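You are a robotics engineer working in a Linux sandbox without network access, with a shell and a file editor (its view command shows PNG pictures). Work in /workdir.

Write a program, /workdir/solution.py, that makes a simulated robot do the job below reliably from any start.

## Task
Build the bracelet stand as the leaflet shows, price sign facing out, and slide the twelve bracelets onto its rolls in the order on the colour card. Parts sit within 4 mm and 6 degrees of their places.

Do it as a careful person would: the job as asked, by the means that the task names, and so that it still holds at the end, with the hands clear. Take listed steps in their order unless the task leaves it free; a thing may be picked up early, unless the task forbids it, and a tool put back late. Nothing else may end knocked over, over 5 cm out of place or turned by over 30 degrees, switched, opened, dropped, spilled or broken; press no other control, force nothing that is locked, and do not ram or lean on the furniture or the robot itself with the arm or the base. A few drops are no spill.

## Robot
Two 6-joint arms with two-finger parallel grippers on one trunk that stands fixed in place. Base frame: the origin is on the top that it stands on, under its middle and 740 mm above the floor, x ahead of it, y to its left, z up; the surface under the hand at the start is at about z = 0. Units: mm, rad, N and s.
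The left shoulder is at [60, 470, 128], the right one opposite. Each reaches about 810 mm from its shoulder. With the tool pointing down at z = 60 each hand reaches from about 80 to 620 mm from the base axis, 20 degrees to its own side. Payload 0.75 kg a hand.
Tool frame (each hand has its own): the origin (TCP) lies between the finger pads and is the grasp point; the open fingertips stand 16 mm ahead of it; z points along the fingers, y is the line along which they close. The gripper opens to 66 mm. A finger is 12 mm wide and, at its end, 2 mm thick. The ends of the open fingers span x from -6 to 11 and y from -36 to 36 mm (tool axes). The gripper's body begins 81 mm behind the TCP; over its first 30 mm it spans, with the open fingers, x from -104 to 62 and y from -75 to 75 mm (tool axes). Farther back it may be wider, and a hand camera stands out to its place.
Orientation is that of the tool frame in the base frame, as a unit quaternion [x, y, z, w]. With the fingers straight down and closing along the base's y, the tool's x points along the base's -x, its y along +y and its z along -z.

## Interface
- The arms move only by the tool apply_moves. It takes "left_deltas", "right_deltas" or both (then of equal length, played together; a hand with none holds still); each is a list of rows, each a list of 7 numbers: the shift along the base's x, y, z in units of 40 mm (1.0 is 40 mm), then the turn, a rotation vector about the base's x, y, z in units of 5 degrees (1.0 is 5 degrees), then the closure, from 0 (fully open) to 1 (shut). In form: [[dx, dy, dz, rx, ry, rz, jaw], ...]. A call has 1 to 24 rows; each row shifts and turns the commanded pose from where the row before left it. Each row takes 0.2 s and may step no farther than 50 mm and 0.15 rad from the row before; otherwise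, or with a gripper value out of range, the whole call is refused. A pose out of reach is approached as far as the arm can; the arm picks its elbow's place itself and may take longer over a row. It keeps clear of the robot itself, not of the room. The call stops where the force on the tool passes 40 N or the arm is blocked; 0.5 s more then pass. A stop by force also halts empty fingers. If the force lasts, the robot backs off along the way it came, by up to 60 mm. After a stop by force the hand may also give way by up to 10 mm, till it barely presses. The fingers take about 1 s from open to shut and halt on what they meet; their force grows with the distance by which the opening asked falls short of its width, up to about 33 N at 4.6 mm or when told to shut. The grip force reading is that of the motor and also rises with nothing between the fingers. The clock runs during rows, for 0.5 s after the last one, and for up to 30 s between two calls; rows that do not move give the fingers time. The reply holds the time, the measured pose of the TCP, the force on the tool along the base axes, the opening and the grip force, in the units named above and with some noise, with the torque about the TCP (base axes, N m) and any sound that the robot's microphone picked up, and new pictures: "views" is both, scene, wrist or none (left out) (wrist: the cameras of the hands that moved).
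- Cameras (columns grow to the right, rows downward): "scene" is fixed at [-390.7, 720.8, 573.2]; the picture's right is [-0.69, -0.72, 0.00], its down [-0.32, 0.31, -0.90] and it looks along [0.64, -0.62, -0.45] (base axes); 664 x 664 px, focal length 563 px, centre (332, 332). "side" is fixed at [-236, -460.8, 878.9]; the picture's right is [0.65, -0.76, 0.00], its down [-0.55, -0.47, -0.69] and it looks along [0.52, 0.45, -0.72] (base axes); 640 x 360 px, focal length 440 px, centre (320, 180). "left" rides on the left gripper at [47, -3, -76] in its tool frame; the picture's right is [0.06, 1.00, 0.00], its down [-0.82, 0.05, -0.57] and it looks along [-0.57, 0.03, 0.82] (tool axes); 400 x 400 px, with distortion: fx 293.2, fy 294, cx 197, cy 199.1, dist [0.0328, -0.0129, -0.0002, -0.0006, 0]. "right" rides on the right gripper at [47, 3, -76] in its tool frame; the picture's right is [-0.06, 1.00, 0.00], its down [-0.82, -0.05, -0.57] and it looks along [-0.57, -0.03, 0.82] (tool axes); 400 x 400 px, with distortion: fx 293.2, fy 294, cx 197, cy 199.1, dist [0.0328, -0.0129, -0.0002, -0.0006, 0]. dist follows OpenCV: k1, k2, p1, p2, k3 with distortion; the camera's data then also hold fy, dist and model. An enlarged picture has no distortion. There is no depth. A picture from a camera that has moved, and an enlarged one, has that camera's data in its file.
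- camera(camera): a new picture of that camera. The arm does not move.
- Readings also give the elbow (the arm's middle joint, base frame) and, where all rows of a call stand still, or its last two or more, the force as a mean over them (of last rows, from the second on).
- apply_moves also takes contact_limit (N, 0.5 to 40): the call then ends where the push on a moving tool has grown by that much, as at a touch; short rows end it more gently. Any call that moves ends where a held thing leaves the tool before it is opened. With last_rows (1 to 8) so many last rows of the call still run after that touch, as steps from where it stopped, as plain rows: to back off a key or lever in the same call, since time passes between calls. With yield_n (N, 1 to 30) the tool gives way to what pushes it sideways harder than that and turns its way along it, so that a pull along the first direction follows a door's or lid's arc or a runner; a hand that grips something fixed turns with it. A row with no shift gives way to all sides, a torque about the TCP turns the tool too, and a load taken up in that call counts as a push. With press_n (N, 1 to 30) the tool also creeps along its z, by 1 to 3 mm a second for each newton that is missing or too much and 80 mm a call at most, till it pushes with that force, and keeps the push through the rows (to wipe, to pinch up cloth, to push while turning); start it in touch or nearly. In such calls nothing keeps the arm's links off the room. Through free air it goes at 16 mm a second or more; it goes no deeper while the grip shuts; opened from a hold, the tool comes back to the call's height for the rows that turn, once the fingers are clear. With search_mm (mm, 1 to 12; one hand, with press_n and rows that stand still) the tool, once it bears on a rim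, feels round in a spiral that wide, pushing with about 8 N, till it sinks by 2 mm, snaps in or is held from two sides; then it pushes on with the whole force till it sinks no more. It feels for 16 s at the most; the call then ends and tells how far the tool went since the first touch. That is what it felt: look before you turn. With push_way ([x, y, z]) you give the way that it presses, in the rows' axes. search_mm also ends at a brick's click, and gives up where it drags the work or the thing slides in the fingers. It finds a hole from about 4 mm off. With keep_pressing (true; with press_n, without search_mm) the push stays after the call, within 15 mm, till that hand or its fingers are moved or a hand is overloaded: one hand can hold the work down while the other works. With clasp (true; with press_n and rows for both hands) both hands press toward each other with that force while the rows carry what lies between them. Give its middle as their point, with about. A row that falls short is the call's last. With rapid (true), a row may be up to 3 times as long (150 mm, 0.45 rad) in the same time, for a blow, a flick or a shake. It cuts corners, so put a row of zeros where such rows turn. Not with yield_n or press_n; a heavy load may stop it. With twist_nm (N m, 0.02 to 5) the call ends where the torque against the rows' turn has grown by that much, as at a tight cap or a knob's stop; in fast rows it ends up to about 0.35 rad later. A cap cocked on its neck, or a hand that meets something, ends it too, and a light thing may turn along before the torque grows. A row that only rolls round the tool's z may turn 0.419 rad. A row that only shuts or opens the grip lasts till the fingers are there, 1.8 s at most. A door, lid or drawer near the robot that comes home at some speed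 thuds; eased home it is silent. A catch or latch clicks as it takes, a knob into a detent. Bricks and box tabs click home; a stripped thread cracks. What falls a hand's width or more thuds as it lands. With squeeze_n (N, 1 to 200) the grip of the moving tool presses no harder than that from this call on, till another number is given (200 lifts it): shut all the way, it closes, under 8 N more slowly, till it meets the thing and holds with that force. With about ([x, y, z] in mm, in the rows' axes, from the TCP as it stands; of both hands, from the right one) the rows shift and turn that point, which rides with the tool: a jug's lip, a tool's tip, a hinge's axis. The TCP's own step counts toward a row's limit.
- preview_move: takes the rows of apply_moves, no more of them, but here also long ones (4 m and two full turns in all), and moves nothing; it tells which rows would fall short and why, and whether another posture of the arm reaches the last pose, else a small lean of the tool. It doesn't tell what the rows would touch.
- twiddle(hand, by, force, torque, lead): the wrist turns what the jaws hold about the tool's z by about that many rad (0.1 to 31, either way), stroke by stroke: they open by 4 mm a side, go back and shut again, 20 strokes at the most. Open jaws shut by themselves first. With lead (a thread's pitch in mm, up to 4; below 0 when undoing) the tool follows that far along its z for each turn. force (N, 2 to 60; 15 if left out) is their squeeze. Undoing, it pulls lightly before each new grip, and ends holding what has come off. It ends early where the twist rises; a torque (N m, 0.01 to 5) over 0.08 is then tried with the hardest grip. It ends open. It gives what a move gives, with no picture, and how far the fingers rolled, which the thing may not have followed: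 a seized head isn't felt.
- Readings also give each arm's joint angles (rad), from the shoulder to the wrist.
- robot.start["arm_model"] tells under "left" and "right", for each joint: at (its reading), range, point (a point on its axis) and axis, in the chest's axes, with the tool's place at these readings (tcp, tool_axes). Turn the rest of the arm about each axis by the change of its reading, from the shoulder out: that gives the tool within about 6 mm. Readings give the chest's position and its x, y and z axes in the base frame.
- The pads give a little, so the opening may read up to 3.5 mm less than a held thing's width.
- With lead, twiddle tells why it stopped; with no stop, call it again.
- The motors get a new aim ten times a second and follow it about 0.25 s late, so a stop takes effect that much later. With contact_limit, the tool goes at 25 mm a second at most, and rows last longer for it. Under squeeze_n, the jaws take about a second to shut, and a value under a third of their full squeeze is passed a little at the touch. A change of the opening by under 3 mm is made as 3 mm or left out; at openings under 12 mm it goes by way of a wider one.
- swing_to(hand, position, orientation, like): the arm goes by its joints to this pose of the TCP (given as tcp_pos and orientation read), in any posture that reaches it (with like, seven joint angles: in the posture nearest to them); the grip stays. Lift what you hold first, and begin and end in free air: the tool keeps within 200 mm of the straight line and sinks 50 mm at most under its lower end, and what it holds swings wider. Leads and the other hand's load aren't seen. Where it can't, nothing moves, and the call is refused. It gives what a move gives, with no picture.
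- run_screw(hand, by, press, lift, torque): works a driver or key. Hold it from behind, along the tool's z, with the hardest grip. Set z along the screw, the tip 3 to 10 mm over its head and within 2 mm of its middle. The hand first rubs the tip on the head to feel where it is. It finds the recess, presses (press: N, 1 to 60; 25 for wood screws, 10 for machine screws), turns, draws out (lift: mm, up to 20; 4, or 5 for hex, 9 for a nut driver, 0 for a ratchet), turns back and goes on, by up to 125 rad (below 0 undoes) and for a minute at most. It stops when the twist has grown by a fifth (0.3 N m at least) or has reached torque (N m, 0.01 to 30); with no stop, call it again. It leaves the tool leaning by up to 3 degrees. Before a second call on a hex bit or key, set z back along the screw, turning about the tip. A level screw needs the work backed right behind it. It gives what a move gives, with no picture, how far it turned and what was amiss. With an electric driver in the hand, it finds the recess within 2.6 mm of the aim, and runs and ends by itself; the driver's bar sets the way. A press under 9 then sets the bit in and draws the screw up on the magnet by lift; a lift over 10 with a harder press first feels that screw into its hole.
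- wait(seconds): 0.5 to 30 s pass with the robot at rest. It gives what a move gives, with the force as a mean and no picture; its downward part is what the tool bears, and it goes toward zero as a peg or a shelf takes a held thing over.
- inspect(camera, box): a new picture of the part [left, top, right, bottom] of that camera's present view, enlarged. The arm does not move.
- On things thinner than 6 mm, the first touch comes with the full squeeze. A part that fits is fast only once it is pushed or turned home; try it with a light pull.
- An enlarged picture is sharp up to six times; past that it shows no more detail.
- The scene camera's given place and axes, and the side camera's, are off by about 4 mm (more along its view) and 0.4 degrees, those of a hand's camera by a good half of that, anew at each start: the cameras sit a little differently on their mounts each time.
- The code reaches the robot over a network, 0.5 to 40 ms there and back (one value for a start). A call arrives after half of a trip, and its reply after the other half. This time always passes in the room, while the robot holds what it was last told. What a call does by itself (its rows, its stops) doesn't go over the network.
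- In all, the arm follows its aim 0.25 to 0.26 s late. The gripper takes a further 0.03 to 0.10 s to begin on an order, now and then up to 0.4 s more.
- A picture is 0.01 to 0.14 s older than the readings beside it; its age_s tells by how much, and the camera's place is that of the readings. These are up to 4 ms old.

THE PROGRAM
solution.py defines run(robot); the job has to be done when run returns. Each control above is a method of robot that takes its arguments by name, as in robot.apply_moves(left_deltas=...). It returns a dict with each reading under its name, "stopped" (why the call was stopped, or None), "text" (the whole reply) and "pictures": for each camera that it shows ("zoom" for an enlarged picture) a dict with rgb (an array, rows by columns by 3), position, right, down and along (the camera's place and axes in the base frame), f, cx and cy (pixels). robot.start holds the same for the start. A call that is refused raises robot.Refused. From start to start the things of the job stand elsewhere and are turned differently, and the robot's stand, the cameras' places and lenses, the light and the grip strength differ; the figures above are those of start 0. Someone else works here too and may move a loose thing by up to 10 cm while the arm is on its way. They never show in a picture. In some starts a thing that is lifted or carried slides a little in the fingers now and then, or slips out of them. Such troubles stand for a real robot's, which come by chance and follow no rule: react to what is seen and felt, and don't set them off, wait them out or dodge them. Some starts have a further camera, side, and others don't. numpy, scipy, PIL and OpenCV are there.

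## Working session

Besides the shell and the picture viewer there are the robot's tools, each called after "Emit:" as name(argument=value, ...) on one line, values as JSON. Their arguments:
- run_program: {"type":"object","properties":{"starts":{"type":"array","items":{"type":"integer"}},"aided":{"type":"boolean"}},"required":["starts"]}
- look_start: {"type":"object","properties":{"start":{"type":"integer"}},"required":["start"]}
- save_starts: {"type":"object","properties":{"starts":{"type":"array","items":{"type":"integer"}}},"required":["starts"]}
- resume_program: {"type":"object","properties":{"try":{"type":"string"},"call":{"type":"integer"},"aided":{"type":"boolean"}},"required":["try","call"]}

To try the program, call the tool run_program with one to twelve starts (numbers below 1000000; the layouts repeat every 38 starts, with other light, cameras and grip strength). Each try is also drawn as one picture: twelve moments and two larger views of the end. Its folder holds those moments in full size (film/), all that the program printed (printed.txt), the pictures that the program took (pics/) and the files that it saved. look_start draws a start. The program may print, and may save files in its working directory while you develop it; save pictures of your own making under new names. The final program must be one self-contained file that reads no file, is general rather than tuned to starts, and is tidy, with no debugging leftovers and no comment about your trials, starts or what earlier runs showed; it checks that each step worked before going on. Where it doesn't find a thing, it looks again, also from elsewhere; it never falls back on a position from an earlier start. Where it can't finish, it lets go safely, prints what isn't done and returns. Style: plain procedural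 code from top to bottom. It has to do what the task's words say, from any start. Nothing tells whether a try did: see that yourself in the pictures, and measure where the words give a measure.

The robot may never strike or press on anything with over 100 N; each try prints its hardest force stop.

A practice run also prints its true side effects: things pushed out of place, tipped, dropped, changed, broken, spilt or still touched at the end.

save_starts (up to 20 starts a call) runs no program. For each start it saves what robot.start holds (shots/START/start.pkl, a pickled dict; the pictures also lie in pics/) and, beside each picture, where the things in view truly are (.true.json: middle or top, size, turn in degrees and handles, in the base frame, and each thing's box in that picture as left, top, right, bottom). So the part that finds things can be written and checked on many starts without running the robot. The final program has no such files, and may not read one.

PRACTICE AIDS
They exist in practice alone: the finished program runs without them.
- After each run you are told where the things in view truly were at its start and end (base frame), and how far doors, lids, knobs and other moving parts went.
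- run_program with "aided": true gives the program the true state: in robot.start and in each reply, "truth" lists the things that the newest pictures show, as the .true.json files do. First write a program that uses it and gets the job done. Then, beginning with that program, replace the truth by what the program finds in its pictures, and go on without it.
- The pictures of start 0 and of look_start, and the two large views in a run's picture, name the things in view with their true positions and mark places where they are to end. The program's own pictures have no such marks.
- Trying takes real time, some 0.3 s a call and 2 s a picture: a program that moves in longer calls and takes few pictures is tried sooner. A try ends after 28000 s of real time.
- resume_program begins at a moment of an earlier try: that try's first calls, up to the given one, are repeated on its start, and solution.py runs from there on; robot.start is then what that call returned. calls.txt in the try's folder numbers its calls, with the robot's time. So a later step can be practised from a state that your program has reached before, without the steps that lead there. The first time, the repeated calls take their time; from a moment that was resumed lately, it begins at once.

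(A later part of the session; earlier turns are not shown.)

```bash
cd /workdir; ls; wc -l src/*.py
```

```text
pics
runs
shots
solution.py
src
start0
tmp
  203 src/a_geometry.py
   99 src/b_arms.py
  209 src/c_pictures.py
  133 src/d_find.py
   61 src/e_calib.py
  218 src/f_motion.py
   78 src/g_survey.py
   87 src/h_grasp.py
  176 src/i_watch.py
  145 src/j_handle.py
  241 src/k_build.py
  116 src/l_room.py
   64 src/m_main.py
 1830 total
```

```bash
cd /workdir; cat src/a_geometry.py src/b_arms.py
```

```text
"""Builds the bracelet stand and threads the twelve bracelets onto its rolls.

The hand cameras find every part by its colour and edges. Both arms are calibrated on the
stand's base, each part is looked at again just before it is taken, and each placement is
measured before the next step begins. Lengths are in mm, poses are 4 x 4 matrices.
"""
import cv2
import numpy as np
from numpy.linalg import inv, norm
from scipy.ndimage import gaussian_filter1d
from scipy.optimize import least_squares
from scipy.spatial.distance import cdist
from scipy.spatial.transform import Rotation

DEG = np.pi / 180
X, Y, Z = np.eye(3)
HANDS = ('left', 'right')
RANDOM = np.random.default_rng(0)


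class Setback(Exception):
    """A step did not work out and has to be tried afresh."""


# ---------------------------------------------------------------- poses

def frame(shift=(0, 0, 0), rotation=(0, 0, 0)):
    shift, rotation = np.broadcast_arrays(np.asarray(shift, float), np.asarray(rotation, float))
    pose = np.zeros(shift.shape[:-1] + (4, 4))
    pose[..., :3, :3] = Rotation.from_rotvec(rotation.reshape(-1, 3).copy()).as_matrix().reshape(shift.shape + (3,))
    pose[..., :3, 3] = shift
    pose[..., 3, 3] = 1
    return pose


def turn(axis, angle):
    return frame(rotation=np.multiply.outer(angle, axis))


def apply(pose, points):
    return np.asarray(points, float) @ np.swapaxes(pose[..., :3, :3], -1, -2) + pose[..., None, :3, 3]


def difference(start, end):
    """Shift and rotation vector, in the room's axes, that lead from one pose to another."""
    rotation = end[..., :3, :3] @ np.swapaxes(start[..., :3, :3], -1, -2)
    shift = end[..., :3, 3] - start[..., :3, 3]
    return np.concatenate([shift, Rotation.from_matrix(rotation).as_rotvec()], -1)


def motion_about(centre, step):
    return frame(centre + step[..., :3], step[..., 3:]) @ frame(-centre)


def unit(vectors):
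    return vectors / (norm(vectors, axis=-1, keepdims=True) + 1e-12)


# ---------------------------------------------------------------- the things

COLOURS = ('red', 'orange', 'yellow', 'green', 'teal', 'purple')
BORE = 24.5
ROUNDING = {'box': 0, 'rod': 5, 'ring': 1.5}
CARD_BARS = [(x, 0, z) for z in (-49, 12.5) for x in (-74.5, -52, -29, 29, 52, 74.5)]

# Each part: form, centre, half sizes, paint. Round parts lie along x.
PARTS = {
    'base': [('box', (0, 0, 1.25), (70, 105, 13.75), 'walnut')],
    'short post': [('box', (0, 0, -8.5), (11, 11, 42.5), 'oak'), ('box', (0, 0, 41.5), (7, 7, 7.5), 'oak')],
    'tall post': [('box', (0, 0, -8.5), (11, 11, 80), 'oak'), ('box', (0, 0, 79), (7, 7, 7.5), 'oak')],
    'roll': [('box', (0, 0, 0), (16, 21, 21), 'oak'), ('rod', (0, 0, 0), (92, 18, 18), 'velvet')],
    'bracelet': [('ring', (0, 0, 0), (10, 27.5, 27.5), None)],
    'sign': [('box', (0, 0, 0), (30, 8, 22.5), 'walnut')],
    'holder': [('box', (0, 0, 0), (60, 25, 12), 'oak')],
    'rack': [('box', (0, 0, 0), (95, 30, 7), 'pale')],
    'card': [('box', (0, 0, 0), (100, 1, 75), 'pale')] + [('box', bar, (9, 1, 18), 'coloured') for bar in CARD_BARS],
    'leaflet': [('box', (0, 25, 0), (212, 26, 148.5), 'pale')],
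    'foot': [('rod', (0, 0, 0), (10, 112, 112), 'velvet')],
    'trunk': [('rod', (0, 0, 0), (400, 55, 55), 'velvet')],
}
IN_HOLDER = {'holder': (0, 0, 0), 'short post': (32, 0, 45), 'tall post': (-32, 0, 82.5)}
PARTS['full holder'] = [(form, np.add(centre, place), half, name)
                        for kind, place in IN_HOLDER.items() for form, centre, half, name in PARTS[kind]]
# The ways in which a thing can rest on the table.
LYING, LEANING = turn(Y, 90 * DEG), turn(X, -30 * DEG)
RESTS = {
    'base': [frame(15 * Z)],
    'full holder': [frame(12 * Z)],
    'short post': [frame(11 * Z) @ LYING, frame(57 * Z)],
    'tall post': [frame(11 * Z) @ LYING, frame(94.5 * Z)],
    'roll': [frame(21 * Z)],
    'bracelet': [frame(10 * Z) @ LYING, frame(29 * Z)],
    'sign': [frame(22.5 * Z), frame(8 * Z) @ turn(X, 90 * DEG), frame(30 * Z) @ LYING],
    'rack': [frame(7 * Z)],
    'card': [frame(65 * Z) @ LEANING],
    'leaflet': [frame(128.6 * Z) @ LEANING],
}
PUT_DOWN = {kind: np.array(RESTS[kind]) for kind in ('short post', 'tall post', 'sign')}
PUT_DOWN.update(bracelet=RESTS['bracelet'][0][None], roll=RESTS['roll'][0] @ turn(X, np.arange(4) * 90 * DEG))
LOOSE = (*PUT_DOWN, 'holder', 'rack')
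# Openings in the top or the underside: centre and half sizes.
POCKETS = {
    'base': [((0, -35, 15), (11.5, 11.5, 0)), ((0, 65, 15), (11.5, 11.5, 0)), ((0, -85, 15), (30.5, 8.5, 0))],
    'holder': [((x, 0, 12), (12.7, 12.7, 0)) for x in (-32, 32)],
    'rack': [((x, 0, 7), (11, 23.5, 0)) for x in range(-75, 76, 30)],
    'roll': [((0, 0, -21), (7.8, 7.8, 0))],
}
THINGS = []


def add_thing(kind, pose, colour=None):
    THINGS.append({'kind': kind, 'pose': pose, 'colour': colour, 'hand': None, 'fitted': False, 'lost': False, 'on': None})
    return THINGS[-1]


def all_but(*left_out):
    return [thing for thing in THINGS if not any(thing is other for other in left_out)]


def radius_of(kind):
    return max(norm(np.abs(centre) + half) for _, centre, half, _ in PARTS[kind])


def corners_of(form, centre, half):
    angles = np.arange(12) * np.pi / 6
    section = np.c_[np.cos(angles), np.sin(angles)] if form != 'box' else np.array([(1, 1), (1, -1), (-1, 1), (-1, -1)])
    return centre + np.array([(x, y, z) for x in (-1, 0, 1) for y, z in section]) * half


def distance_to(thing, points):
    """Signed distance from points to a thing's surface."""
    local = apply(inv(thing['pose']), points)
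    nearest = np.inf
    for form, centre, half, _ in PARTS[thing['kind']]:
        beyond = np.abs(local - centre) - half
        if form != 'box':
            radial = np.hypot(local[..., 1], local[..., 2])
            outward = radial - half[1] if form == 'rod' else np.maximum(radial - half[1], BORE - radial)
            beyond = np.stack([beyond[..., 0], outward], -1)
        nearest = np.minimum(nearest, norm(np.maximum(beyond, 0), axis=-1) + np.minimum(beyond.max(-1), 0))
    return nearest


def in_the_way(thing, eye, points, skin=0.25):
    """Whether a thing cuts the lines of sight from the eye to the points."""
    to_local = inv(thing['pose'])
    start = apply(to_local, [eye])[0]
    rays = apply(to_local, points) - start + 1e-9
    cut = np.zeros(len(rays), bool)
    for form, centre, half, _ in PARTS[thing['kind']]:
        origin, half = start - centre, half - ROUNDING[form] * X - skin
        low, high = (-half - origin) / rays, (half - origin) / rays
        enter = np.maximum(np.minimum(low, high).max(1), 0)
        leave = np.minimum(np.maximum(low, high).min(1), 1)
        if form != 'box':
            square = (rays[:, 1:] ** 2).sum(1)
            middle = -(rays[:, 1:] @ origin[1:]) / square
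            chord = np.sqrt(np.maximum(middle ** 2 - (origin[1:] @ origin[1:] - half[1] ** 2) / square, 0))
            enter, leave = np.maximum(enter, middle - chord), np.minimum(leave, middle + chord)
        solid = enter < leave
        if form == 'ring':
            solid &= np.maximum(*[norm(origin[1:] + t[:, None] * rays[:, 1:], axis=1) for t in (enter, leave)]) > BORE + skin
        cut |= solid
    return cut


def edge_points(thing, eye, spacing):
    """Points along a thing's edges and outlines, with the edges' directions."""
    eye = apply(inv(thing['pose']), [eye])[0]
    points, ways = [], []

    def line(centre, axis, half):
        reach = half - min(spacing / 2, half / 2)
        steps = np.linspace(-reach, reach, int(2 * reach / spacing) + 2)
        points.append(centre + np.outer(steps, axis))
        ways.append(np.tile(axis, (len(steps), 1)))

    def rim(core, side, flank, rounding):
        angles = np.linspace(0, 2 * np.pi, int(2 * np.pi * core[1] / spacing) + 8, endpoint=False)
        radial = np.c_[angles * 0, np.cos(angles), np.sin(angles)]
        centres, along = side * core[0] * X + core[1] * radial, np.cross(X, radial)
        normals = unit(np.cross(centres - eye, along))
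        normals *= np.sign(normals[:, :1] * side)
        shown = (normals * radial).sum(1) * flank > 0
        points.append((centres + rounding * normals)[shown])
        ways.append(along[shown])

    openings = [('box', centre, half, None) for centre, half in POCKETS.get(thing['kind'], [])]
    for form, centre, half, _ in PARTS[thing['kind']] + openings:
        if form == 'box':
            for a, b, c in ((0, 1, 2), (1, 2, 0), (2, 0, 1)):
                for corner in {(s * half[b], t * half[c]) for s in (-1, 1) for t in (-1, 1)} if half[a] > 1 else ():
                    line(centre + corner @ np.eye(3)[[b, c]], np.eye(3)[a], half[a])
            continue
        rounding, spread = ROUNDING[form], np.arccos(min(1, half[1] / (norm(eye[1:]) + 1e-9)))
        for side in (-1, 1):
            angle = np.arctan2(eye[2], eye[1]) + side * spread
            if spread > 0:
                line(half[1] * np.array([0, np.cos(angle), np.sin(angle)]), X, half[0] - rounding)
            rim((half[0] - rounding, half[1] - rounding), side, 1, rounding)
            if form == 'ring':
                rim((half[0] - rounding, BORE + rounding), side, -1, rounding)
    return apply(thing['pose'], np.vstack(points)), np.vstack(ways) @ thing['pose'][:3, :3].T


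# ---------------------------------------------------------------- the arms

SHOULDER = {'left': np.array([60, 470, 128.]), 'right': np.array([60, -470, 128.])}
JOINT_SIGNS = {'left': np.array([-1, 1, 1, -1, 1, -1]), 'right': np.ones(6)}
JOINT_LOW = np.array([-2.6, -1.7, 0.6, -2.85, 0.22, -2.8])
JOINT_HIGH = np.array([2.6, 1.1, 2.95, 2.85, 2.08, 2.8])
# By how much friction makes each joint trail its aim.
TRAIL = np.array([2.3, 9.5, 6.5, 4.5, 3.3, 2.5]) / 1000
FLANGE = turn(Y, 90 * DEG) @ frame((0, 0, 199.7))
# The edges of a finger as the hand's camera sees them; y counts from the pad.
FINGER_OUTLINE = np.array([(18.9, 22.8, -35), (8.23, 0.29, 17.26), (-1.85, 0.02, 16.59), (-25.7, 6.53, -50)])

READINGS = {}
AIM = {}
JAW = {hand: 0.0 for hand in HANDS}
JOINT_ERROR = {hand: np.zeros(6) for hand in HANDS}
CAMERA_MOUNT = {'left': frame((47.1, -3.0, -75.1), (-0.48991, -0.46186, 1.45909)),
                'right': frame((46.8, 3.2, -75.5), (-0.46855, -0.49781, 1.57433))}


def links(hand, q):
    """Poses of the forearm and the tool."""
    upper = frame(SHOULDER[hand]) @ turn(Z, q[..., 0]) @ turn(Y, q[..., 1])
    fore = upper @ frame((60, 0, 300)) @ turn(Y, q[..., 2] - np.pi / 2)
    tool = fore @ frame((300, 0, 0)) @ turn(X, q[..., 3]) @ turn(Y, q[..., 4]) @ turn(X, q[..., 5]) @ FLANGE
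    return fore, tool


def forward(hand, q):
    return links(hand, q)[1]


def inverse(hand, tool):
    """Joint angles for tool poses; poses beyond reach give a straight elbow, which is out of range."""
    wrist = tool @ inv(FLANGE)
    x, y, z = np.moveaxis(wrist[..., :3, 3] - SHOULDER[hand], -1, 0)
    out, upper = np.hypot(x, y), np.hypot(60, 300)
    span = np.hypot(out, z)
    rise = np.arctan2(z, out) + np.arccos(np.clip((span ** 2 + 60 ** 2) / (2 * upper * span), -1, 1))
    heading, shoulder = np.arctan2(y, x), np.arctan2(300, 60) - rise
    pitch = -np.arctan2(z - upper * np.sin(rise), out - upper * np.cos(rise))
    rest = turn(Y, -pitch) @ turn(Z, -heading) @ wrist
    return np.stack([heading, shoulder, pitch + np.pi / 2 - shoulder, np.arctan2(rest[..., 1, 0], -rest[..., 2, 0]),
                     np.arccos(np.clip(rest[..., 0, 0], -1, 1)), np.arctan2(rest[..., 0, 1], rest[..., 0, 2])], -1)


def joint_room(q):
    """How far, in rad, the joint nearest to the end of its range is from it."""
    return np.minimum(q - JOINT_LOW, JOINT_HIGH - q).min(-1)


def read_joints(hand):
    """The joint readings, refined by the finer reading of the tool's place."""
    tool = forward(hand, np.array(READINGS[hand + '_joint angles'])[[0, 1, 3, 4, 5, 6]] * JOINT_SIGNS[hand])
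    tool[:3, 3] = READINGS[hand + '_tcp_pos']
    return inverse(hand, tool)


def joints(hand):
    return read_joints(hand) + JOINT_ERROR[hand]


def tool_pose(hand):
    return forward(hand, joints(hand))


def gap(hand):
    return READINGS[hand + '_finger_gap']


def hand_balls(opening):
    """Balls (x, y, z, radius) that fill the gripper, in the tool's frame."""
    balls = [(x, y, -94, 19) for x in (-12, 12) for y in range(-60, 61, 30)]
    balls += [(x, y, z, 17) for x, z in ((-97, -110), (-78, -119)) for y in (-10, 10)]
    balls += [(54, 0, -82, 14), (-50, 0, -125, 20), (0, 0, -135, 34), (0, 0, -170, 36), (0, 0, -205, 38)]
    for side in (-1, 1):
        balls.append((16, side * (opening / 2 + 20), -65, 18))
        for z in (15, 11, 5, -2, -11, -22, -36, -52, -68):
            radius = min(12.5, 1.2 + 0.21 * (17 - z))
            for x in np.linspace(radius - 2.5 - 0.35 * (17 - z), 8.5 + 0.2 * (17 - z) - radius, 3):
                balls.append((x, side * (opening / 2 + radius), z, radius))
    return np.array(balls, float)


def arm_balls(hand, q, in_hand):
    """Centres and radii of the balls that fill an arm and those given in its tool's frame."""
    forearm, tool = links(hand, q)
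    centres = [apply(tool, in_hand[:, :3]), apply(forearm, np.outer(np.arange(0, 260, 50), X))]
    return np.concatenate(centres, -2), np.r_[in_hand[:, 3], 50, [38] * 5]


def present_balls(hand):
    return arm_balls(hand, joints(hand), hand_balls(gap(hand)))


def other(hand):
    return HANDS[hand == 'left']
```

```bash
cd /workdir; cat src/c_pictures.py src/d_find.py src/e_calib.py
```

```text
# ---------------------------------------------------------------- pictures

def project(picture, points):
    """Pixel places and depths of points in the room."""
    local = (points - picture['pose'][:3, 3]) @ picture['pose'][:3, :3]
    depth = np.maximum(local[..., 2], 1e-3)
    return local[..., :2] / depth[..., None] * picture['f'] + picture['centre'], depth


def pixel_values(layer, pixels):
    """Values of a picture layer at the nearest pixels; the layers are blank along their border."""
    columns = np.clip(pixels[..., 0] + 0.5, 0, layer.shape[1] - 1).astype(int)
    rows = np.clip(pixels[..., 1] + 0.5, 0, layer.shape[0] - 1).astype(int)
    return layer[rows, columns]


def finger_points(opening, side, points=FINGER_OUTLINE):
    return (points + Y * opening / 2) * (1, side, 1)


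def develop(hand, raw):
    """A hand camera's picture without distortion, with its pose and the pixels that no finger hides."""
    lens = np.array([[raw['f'], 0, raw['cx']], [0, raw.get('fy', raw['f']), raw['cy']], [0, 0, 1]])
    plain = np.array([[raw['f'], 0, raw['cx']], [0, raw['f'], raw['cy']], [0, 0, 1]])
    maps = cv2.initUndistortRectifyMap(lens, np.array(raw.get('dist', np.zeros(5)), float), None, plain,
                                       raw['rgb'].shape[1::-1], cv2.CV_32FC1)
    picture = {'rgb': cv2.remap(raw['rgb'].astype(np.float32), *maps, cv2.INTER_CUBIC, borderMode=cv2.BORDER_REPLICATE),
               'f': raw['f'], 'centre': plain[:2, 2], 'hand': hand, 'joints': read_joints(hand), 'gap': gap(hand),
               'pose': tool_pose(hand) @ CAMERA_MOUNT[hand], 'balls': present_balls(other(hand)), 'paints': {}}
    return dict(picture, free=free_pixels(picture))


def free_pixels(picture):
    free = np.zeros(picture['rgb'].shape[:2], np.uint8)
    free[3:-3, 3:-3] = 1
    carriage = np.array([(-25.7, 300, -50), (30, 300, -50), (30, 30, -50)])
    for side in (-1, 1):
        outline = finger_points(picture['gap'], side, np.vstack([carriage, FINGER_OUTLINE]))
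        corners = project(dict(picture, pose=CAMERA_MOUNT[picture['hand']]), outline)[0].round().astype(np.int32)
        cv2.fillPoly(free, [corners], 0)
        cv2.polylines(free, [corners], True, 0, int(picture['f'] / 35))
    return free > 0


TABLE_TINT = {}
HUES = {'red': (0, 19, 0.5), 'orange': (-37, 17, 0.6), 'yellow': (-84, 20, 0.55),
        'green': (-135, 32, 0.33), 'teal': (168, 26, 0.33), 'purple': (66, 30, 0.45)}


def tints(rgb):
    """Redness, blueness and brightness on a log scale."""
    red, green, blue = np.moveaxis(np.log(rgb.clip(0) + 6), -1, 0)
    return np.stack([red - green, blue - green, green])


def measure_table_tint(hand, pictures):
    rgb = np.vstack([picture['rgb'][picture['free']][::5] for picture in pictures])
    wood = (rgb.max(1) < 248) & (rgb.min(1) > 40) & (rgb[:, 0] > 1.25 * rgb[:, 2]) & (rgb[:, 1] > 0.7 * rgb[:, 0])
    TABLE_TINT[hand] = np.r_[np.median(tints(rgb[wood]), 1)[:2], np.median(tints(rgb)[2])]


def paint(picture, name):
    """How much, from 0 to 1, each pixel looks like a paint. Colours are judged against the table's."""
    def above(value, level, softness):
        return np.clip(0.5 + (value - level) / softness, 0, 1)

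    layers = picture['paints']
    if not layers:
        red, blue, light = tints(cv2.GaussianBlur(picture['rgb'], (0, 0), 0.7)) - np.float32(TABLE_TINT[picture['hand']])[:, None, None]
        hue, vivid, warm, ruddy = np.arctan2(blue, red) / DEG, np.hypot(red, blue), red - blue, 2 * red + blue
        for colour, (middle, width, least) in HUES.items():
            layers[colour] = above(width, np.abs((hue - middle + 180) % 360 - 180), 8) * above(vivid, least, 0.2)
        layers['coloured'] = np.max(list(layers.values()), 0)
        plain = 1 - layers['coloured']
        layers['walnut'] = plain * above(ruddy, 0.24 + 0.15 * warm.clip(0), 0.1) * above(-0.1, light, 0.2)
        layers['oak'] = (plain - layers['walnut']) * above(warm, np.clip(0.15 - 0.35 * light, 0.08, 0.3), 0.15)
        neutral = plain * above(-0.13, warm, 0.1) * above(0.2, ruddy, 0.1)
        layers['velvet'] = neutral * above(-0.5, light, 0.25)
        layers['pale'] = neutral * above(light, -0.95, 0.3) * np.where(picture['rgb'][..., 1] > 250, 0.5, 1).astype(np.float32)
        layers['bare'] = 1 - layers['pale']
    return layers[name]


def paints_of(thing):
    return [name or thing['colour'] for _, _, _, name in PARTS[thing['kind']]]


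def in_sight(picture, points, things):
    """Whether points show in a picture, or are hidden by fingers, the other arm or things."""
    eye = picture['pose'][:3, 3]
    pixels, depth = project(picture, points)
    seen = (depth > 30) & pixel_values(picture['free'], pixels)
    centres, radii = picture['balls']
    rays = points - eye
    along = np.clip((centres - eye) @ rays.T / (rays ** 2).sum(1), 0, 1)
    miss = ((centres - eye) ** 2).sum(1)[:, None] + (along ** 2) * (rays ** 2).sum(1) - 2 * along * ((centres - eye) @ rays.T)
    seen &= (miss > (radii[:, None] + 2) ** 2).all(0)
    for thing in things:
        to_thing = thing['pose'][:3, 3] - eye
        near = seen & (norm(np.cross(unit(rays), to_thing), axis=1) < radius_of(thing['kind']))
        if near.any():
            seen[near] = ~in_the_way(thing, eye, points[near])
    return seen


BINS = np.arange(-40, 41)


def edge_profiles(picture, points, ways, centre, spread):
    """Edge strength across predicted edges, and how a small motion about centre shifts them (in bins)."""
    pixels, depth = project(picture, points)
    along = unit(project(picture, points + 0.1 * ways)[0] - pixels)
    across = along[:, ::-1] * (-1, 1)
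    slope = np.c_[across, -(across * (pixels - picture['centre'])).sum(1) / picture['f']]
    slope = slope * (picture['f'] / depth)[:, None] @ picture['pose'][:3, :3].T
    jacobian = np.c_[slope, np.cross(points - centre, slope)]
    pitch = max(0.4, np.percentile(norm(jacobian * spread, axis=1), 80) / 14)
    grid = (pixels[:, None] + pitch * BINS[:, None] * across[:, None]).astype(np.float32)
    strip = sum(cv2.remap(picture['rgb'], grid + np.float32(k * along[:, None]), None, cv2.INTER_LINEAR,
                          borderMode=cv2.BORDER_REPLICATE) for k in (-1.5, 0, 1.5)) / 3
    contrast = norm(gaussian_filter1d(strip, max(0.7, 0.8 / pitch), axis=1, order=1), axis=2) / min(pitch, 1)
    contrast /= np.sqrt(strip.mean(2).clip(20) / 128)
    return contrast * pixel_values(picture['free'], grid), jacobian / pitch, pitch, grid, across


def telling(jacobian, spread):
    """Weights for edge points: more for the few that alone hold the fit in some direction."""
    scaled = jacobian * spread
    leverage = ((scaled @ inv(scaled.T @ scaled + 100 * np.eye(6))) * scaled).sum(1)
    return leverage / leverage.sum()


def best_step(strength, jacobian, spread, taken):
    """The small motion that lays most edge points on strong edges, by a narrowing random search."""
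    rows, weights = np.arange(len(strength)), telling(jacobian, spread)
    blurred = np.array([gaussian_filter1d(strength, blur, axis=1) for blur in (0.7, 1.4, 2.8, 5.6)])
    blurred[..., [0, -1]] = blurred.mean()
    mean, cover = np.zeros(6), np.diag(spread ** 2)
    for _ in range(9):
        smooth = blurred[(np.log2(((jacobian @ cover) * jacobian).sum(1) + 1) / 2 - 0.8).clip(0, 3).astype(int), rows]
        steps = np.vstack([mean, mean + RANDOM.normal(size=(1500, 6)) @ np.linalg.cholesky(cover).T])
        bins = np.clip(steps @ jacobian.T + 40.5, 0, 80).astype(int)
        score = smooth[rows, bins] @ weights - 0.001 * (((steps + taken[0]) / taken[1]) ** 2).sum(1)
        best = steps[np.argsort(-score)[:40]]
        mean, cover = best[:8].mean(0), np.cov(best.T) + 0.1 * cover
    return mean


def polish(contrast, jacobian, pitch, step, taken):
    """Refines a motion by least squares on the nearest edges; also gives the share of points on an edge."""
    rows = np.arange(len(contrast))
    peaks = contrast * (contrast >= np.roll(contrast, 1, 1)) * (contrast > np.roll(contrast, -1, 1))
    peaks[:, [0, -1]] = 0
    for reach in (2.5, 1.5, 1.0, 1.0):
        expected = jacobian @ step
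        pull = peaks / (peaks + 10) * np.exp(-0.5 * ((BINS - expected[:, None]) / np.maximum(reach / pitch, 1.5)[:, None]) ** 2)
        index = pull.argmax(1).clip(1, 79)
        before, at, after = (contrast[rows, index + k] for k in (-1, 0, 1))
        miss = BINS[index] + np.clip(0.5 * (before - after) / (before - 2 * at + after - 1e-6), -0.5, 0.5) - expected
        weight = pull[rows, index] * np.minimum(pitch, 1) ** 2 / (1 + (miss * np.minimum(pitch, 1) / 0.7) ** 2)
        firmness = jacobian.T * weight @ jacobian + np.diag(taken[1] ** -2.)
        step = step + np.linalg.solve(firmness, jacobian.T @ (weight * miss) - (step + taken[0]) / taken[1] ** 2)
    return step, np.mean((np.abs(miss * pitch) < 1.2) & (at > 3)), firmness


def align(things, pictures, spread, others=None):
    """The motion that lays the things' edges, as one body, on those in the pictures.

    spread: how far off they may be, as mm along and degrees about x, y and z.
    Gives the motion, the share of edge points that it explains and its doubt in mm.
    """
    spread = np.array(spread, float) * [1, 1, 1, DEG, DEG, DEG]
    centre, total, share, doubt = things[0]['pose'][:3, 3], np.zeros(6), 0, np.inf
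    others = all_but(*things) if others is None else others
    for narrowing in (1, 0.3, 0.05):
        moved = [dict(thing, pose=motion_about(centre, total) @ thing['pose']) for thing in things]
        found = []
        for picture in pictures:
            eye = picture['pose'][:3, 3]
            for thing in moved:
                spacing = max(4 * norm(thing['pose'][:3, 3] - eye) / picture['f'], radius_of(thing['kind']) / 40)
                points, ways = edge_points(thing, eye, spacing)
                seen = in_sight(picture, points, moved + others) & (np.abs((unit(points - eye) * ways).sum(1)) < 0.97)
                if seen.sum() > 4:
                    contrast, jacobian, pitch, grid, across = edge_profiles(
                        picture, points[seen], ways[seen], centre + total[:3], spread * narrowing)
                    strength = contrast / (contrast + 10) + paint_steps(picture, thing, points[seen], grid, across, pitch)
                    found.append((contrast, strength, jacobian, np.full(seen.sum(), pitch)))
        if sum(len(entry[0]) for entry in found) < 20:
            return np.eye(4), 0, np.inf
        contrast, strength, jacobian, pitch = (np.concatenate(column) for column in zip(*found))
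        step = best_step(strength, jacobian, spread * narrowing, (total, spread)) if narrowing > 0.1 else np.zeros(6)
        step, share, firmness = polish(contrast, jacobian, pitch, step, (total, spread))
        total = np.r_[total[:3] + step[:3], difference(np.eye(4), frame(rotation=step[3:]) @ frame(rotation=total[3:]))[3:]]
        doubt = np.sqrt(np.trace(inv(firmness)[:3, :3]))
    return motion_about(centre, total), share, doubt


def paint_steps(picture, thing, points, grid, across, pitch):
    """Along a thing's outline: how sharply its own paint gives way to another."""
    eye = picture['pose'][:3, 3]
    aside = np.c_[across, np.zeros(len(across))] @ picture['pose'][:3, :3].T
    before, after = (in_the_way(thing, eye, eye + 3 * (points + side * aside - eye), 0) for side in (-1, 1))
    own = pixel_values(np.max([paint(picture, name) for name in paints_of(thing)], 0), grid)
    width = max(0.7, 1.5 / pitch)
    rise = gaussian_filter1d(own, width, axis=1, order=1) * width * 2.5
    return rise * (after * 1.0 - before)[:, None] * pixel_values(picture['free'], grid)


# ---------------------------------------------------------------- finding things

TABLE_LOW, TABLE_HIGH = np.array([-30, -640]), np.array([720, 640])
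SPOTS = 70
# Places on the table beside a rack, which must not be pale.
BESIDE_RACK = np.array([(x, y, -7) for x in range(-90, 91, 20) for y in (-50, 50)])


def paint_spots(kind, colour):
    """Points scattered through a thing, by the paint that shows there."""
    sizes = np.array([np.dot(half, np.roll(half, 1)) for _, _, half, _ in PARTS[kind]]) ** 0.5
    spots = {}
    for (_, centre, half, name), count in zip(PARTS[kind], SPOTS * sizes / sizes.sum()):
        cloud = centre + RANDOM.uniform(-1, 1, (900, 3)) * (np.array(half) - 0.8)
        cloud = cloud[distance_to({'kind': kind, 'pose': np.eye(4)}, cloud) < -0.7][:int(count) + 1]
        spots[name or colour] = np.vstack([spots.get(name or colour, np.zeros((0, 3))), cloud])
    return dict(spots, bare=BESIDE_RACK) if kind == 'rack' else spots


def evidence(picture, name, known, slack=5):
    """For each pixel: 1 if it shows a paint that no known thing accounts for, -1 if another, 0 if unsure."""
    layer = cv2.blur(2 * cv2.dilate(paint(picture, name), np.ones((slack, slack), np.uint8)) - 1, (slack, slack))
    covered, owned = np.zeros((2,) + layer.shape, np.uint8)
    for thing in known:
        for form, centre, half, _ in PARTS[thing['kind']]:
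            pixels, depth = project(picture, apply(thing['pose'], corners_of(form, centre, half)))
            if (depth > 40).sum() > 3:
                hull = cv2.convexHull(pixels[depth > 40].astype(np.int32))
                mask = covered if name in COLOURS and name != thing['colour'] and thing['kind'] not in ('card', 'leaflet') else owned
                cv2.fillConvexPoly(mask, hull, 1)
                cv2.polylines(mask, [hull], True, 1, 2 * slack if mask is owned else 1)
    for pixel, depth, radius in zip(*project(picture, picture['balls'][0]), picture['balls'][1]):
        if depth > 40:
            cv2.circle(owned, tuple(int(v) for v in pixel), int((radius + 5) * picture['f'] / depth), 1, -1)
    return np.where(covered, layer.clip(0), layer).clip(max=name != 'bare') * (picture['free'] & (owned == 0))


def paint_scores(poses, spots, pictures, layers):
    """For each picture and pose, from -1 to 1, how well the spots fall on their paints."""
    points = {name: apply(poses, cloud).astype(np.float32) for name, cloud in spots.items()}
    return np.array([sum(pixel_values(layer[name], project(picture, points[name])[0]).sum(-1) for name in spots)
                     for picture, layer in zip(pictures, layers)]) / SPOTS


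def on_table(places, rest):
    """Poses from rows of x, y and heading."""
    return frame(places * (1, 1, 0), places * (0, 0, 1)) @ rest


def place_of(pose, rest=np.eye(4)):
    """x, y and heading of a pose that rests on the table."""
    flat = pose[:3, :3] @ rest[:3, :3].T
    return np.r_[pose[:2, 3], np.arctan2(flat[1, 0] - flat[0, 1], flat[0, 0] + flat[1, 1])]


def likely_places(kind, rest, spots, pictures, layers):
    """A few distinct places where a resting thing would cover its paints best."""
    size, main = radius_of(kind), max(spots, key=lambda name: len(spots[name]))
    seeds = [np.zeros((0, 2))]
    for picture, layer in zip(pictures, layers):
        pixels, eye = np.argwhere(layer[main] > 0.6)[:, ::-1], picture['pose'][:3, 3]
        rays = np.c_[(pixels - picture['centre']) / picture['f'], np.ones(len(pixels))] @ picture['pose'][:3, :3].T
        seeds.append((eye + rays * (rest[2, 3] - eye[2]) / np.minimum(rays[:, 2:], -0.01))[:, :2])
    seeds = np.vstack(seeds)
    seeds = np.unique((seeds[((seeds > TABLE_LOW) & (seeds < TABLE_HIGH)).all(1)] / 5).round(), axis=0) * 5
    if len(seeds) < 5:
        return []

    def score(places):
        facing = np.where(np.sin(places[..., 2]) < -0.6, 0, 9) if kind == 'card' else 0
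        return paint_scores(on_table(places, rest), spots, pictures, layers).sum(0) - facing

    count = int(np.clip(12 * len(seeds), 1000, 5000))
    places = np.c_[RANDOM.choice(seeds, count) + RANDOM.normal(0, size / 2.5, (count, 2)), RANDOM.uniform(-np.pi, np.pi, count)]
    scores = score(places)
    for keep, scatter in ((24, 0.2), (16, 0.12), (8, 0.08), (5, 0.05), (4, 0.03), (3, 0.015)):
        places = distinct(places[np.argsort(-scores)], size, keep)
        tries = places + RANDOM.normal(0, scatter, (36, len(places), 3)) * (size, size, 1.5)
        tries[0], tries[1] = places, places + (0, 0, np.pi)
        scores = score(tries)
        places, scores = tries[scores.argmax(0), np.arange(len(places))], scores.max(0)
    return [on_table(place, rest) for place, value in zip(places, scores) if value > max(0.3, 0.7 * scores.max())]


def distinct(places, size, count):
    kept = []
    while len(places) and len(kept) < count:
        kept.append(places[0])
        places = places[(norm(places[:, :2] - places[0, :2], axis=1) > size / 3) | (np.cos(places[:, 2] - places[0, 2]) < 0.85)]
    return np.array(kept)


def find(kind, pictures, colour=None, known=None, spread=(4, 4, 3, 1, 1, 5), level=True):
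    """The pose of a thing on the table that is not among the known ones, or None."""
    spots, known = paint_spots(kind, colour), THINGS if known is None else known
    layers = [{name: evidence(picture, name, known) for name in spots} for picture in pictures]
    best, best_score = None, 0
    for rest in RESTS.get(kind, []):
        for pose in likely_places(kind, rest, spots, pictures, layers):
            if any((twin['kind'], twin['colour']) == (kind, colour) and norm((twin['pose'] - pose)[:3, 3]) < 25 for twin in known):
                continue
            scores = paint_scores(pose, spots, pictures, layers)
            clearest = np.argmax(scores / np.sqrt([norm(picture['pose'][:3, 3] - pose[:3, 3]) for picture in pictures]))
            motion, share, _ = align([{'kind': kind, 'colour': colour, 'pose': pose}], [pictures[clearest]], spread, known)
            LOG('  find', kind, colour, pose[:3, 3].round(), round(place_of(pose, rest)[2] / DEG), 'sum %.2f max %.2f share %.2f' % (scores.sum(), scores.max(), share))
            if share > 0.55 and scores[clearest] > 0.3 and scores.sum() * share ** 2 > best_score:
                best, best_score = motion @ pose, scores.sum() * share ** 2
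                if level:
                    eye = pictures[clearest]['pose'][:3, 3]
                    best[:3, 3] += (best[:3, 3] - eye) * (rest[2, 3] - best[2, 3]) / (best[2, 3] - eye[2])
                    best = on_table(place_of(best, rest), rest)
    return best


def find_leaflet(pictures):
    """The leaflet's pose: where a long strip of the table is hidden by paper, with none before or beside it."""
    def grid(xs, ys):
        return np.stack(np.meshgrid(xs, ys, 0., indexing='ij'), -1)[:, :, 0]

    cells, window = grid(np.arange(300, 800, 5), np.arange(-800, 800, 5)), grid(*[np.arange(-290, 291, 5)] * 2)
    votes = np.array([pixel_values(evidence(picture, 'pale', THINGS), project(picture, cells)[0]) for picture in pictures])
    paper, best = votes.sum(0) / (np.abs(votes).sum(0) + 1), (0.7, None)
    for heading in np.arange(-120, -59, 1.5) * DEG:
        x, y, _ = np.moveaxis(apply(turn(Z, -heading), window), -1, 0)
        strip = (np.abs(x) < 210) & (np.abs(y + 44) < 30)
        beside = (np.abs(x) < 260) & (np.abs(y + 64) < 50) & ~strip
        scores = cv2.filter2D(paper, -1, strip / strip.sum() - beside / beside.sum(), borderType=cv2.BORDER_CONSTANT)
        if scores.max() > best[0]:
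            best = scores.max(), on_table(cells.reshape(-1, 3)[scores.argmax()] + heading * Z, RESTS['leaflet'][0])
    LOG('leaflet', best[0])
    return best[1]


# ---------------------------------------------------------------- calibration

def calibrate_mount(hand, pictures):
    """Finds where the camera sits on the hand from where the open fingers show."""
    spread = np.array([3, 2, 3.5, 1e-4, 1e-4, 1e-4])
    for narrowing in (1, 0.2):
        found = []
        for picture in pictures:
            view = dict(picture, pose=CAMERA_MOUNT[hand], free=np.pad(np.ones_like(picture['free'])[4:-4, 4:-4], 4))
            for side in (-1, 1):
                corners = finger_points(picture['gap'], side)
                points = np.linspace(corners[:-1], corners[1:], 22)[1:-1].reshape(-1, 3)
                ways = np.tile(unit(np.diff(corners, axis=0)), (20, 1))
                inside = pixel_values(view['free'], project(view, points)[0])
                contrast, jacobian, pitch, _, _ = edge_profiles(view, points[inside], ways[inside], np.zeros(3), spread * narrowing)
                found.append((contrast, jacobian, np.full(inside.sum(), pitch)))
        contrast, jacobian, pitch = (np.concatenate(column) for column in zip(*found))
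        step = best_step(contrast / (contrast + 60), jacobian, spread * narrowing, (0, spread))
        step = polish(contrast, jacobian, pitch, step, (0, spread))[0]
        CAMERA_MOUNT[hand] = frame(-step[:3]) @ CAMERA_MOUNT[hand]


def sight_base(picture):
    """The base's pose as one picture has it, and by how much its openings favour it over the half-turned one."""
    if 'base' not in picture:
        picture['base'] = None, 0
        enough = (paint(picture, 'walnut') * picture['free']).sum() > 5000
        pose = find('base', [picture], known=[], spread=(8, 8, 15, 3, 3, 5), level=False) if enough else None
        if pose is not None and in_sight(picture, apply(pose, corners_of(*PARTS['base'][0][:3])), []).mean() > 0.6:
            ways = [{'kind': 'base', 'colour': None, 'pose': pose @ turn(Z, angle)} for angle in (0, np.pi)]
            fits = [align([way], [picture], (3, 3, 5, 1.5, 1.5, 1.5), []) for way in ways]
            k = int(fits[1][1] > fits[0][1])
            if fits[k][1] > 0.7:
                picture['base'] = inv(picture['pose']) @ fits[k][0] @ ways[k]['pose'], fits[k][1] - fits[1 - k][1]
    return picture['base']


def calibrate_joints(pictures):
    """Finds the errors of the joint readings that make all views of the base agree. Gives the base's pose."""
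    sightings = [picture for picture in pictures if sight_base(picture)[1] > 0.05]
    if not sightings:
        return None
    start = np.array([place_of(picture['pose'] @ picture['base'][0]) for picture in sightings])
    start = start[np.argmax(np.cos(start[:, 2] - start[:, 2:]) @ [picture['base'][1] for picture in sightings])]
    sightings = [picture for picture in sightings if np.cos(place_of(picture['pose'] @ picture['base'][0])[2] - start[2]) > 0.8]

    def misfit(values):
        pose = on_table(start + values[:3] * (1, 1, DEG), RESTS['base'][0])
        errors = dict(zip(HANDS, values[3:].reshape(2, 6) * DEG))
        seen = np.array([forward(picture['hand'], picture['joints'] + errors[picture['hand']])
                         @ CAMERA_MOUNT[picture['hand']] @ picture['base'][0] for picture in sightings])
        return np.r_[(difference(pose, seen) / np.repeat([1.5, 0.45 * DEG], 3)).ravel(), values[3:] / np.tile(np.repeat([1, 3], 3), 2)]

    values = least_squares(misfit, np.zeros(15), loss='soft_l1', max_nfev=25, ftol=1e-4).x
    JOINT_ERROR.update(zip(HANDS, values[3:].reshape(2, 6) * DEG))
    for picture in pictures:
        picture['pose'] = forward(picture['hand'], picture['joints'] + JOINT_ERROR[picture['hand']]) @ CAMERA_MOUNT[picture['hand']]
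    LOG('calibrated', [sum(p['hand'] == h for p in sightings) for h in HANDS], values.round(1), np.median(abs(misfit(values))).round(2))
    return on_table(start + values[:3] * (1, 1, DEG), RESTS['base'][0])
```

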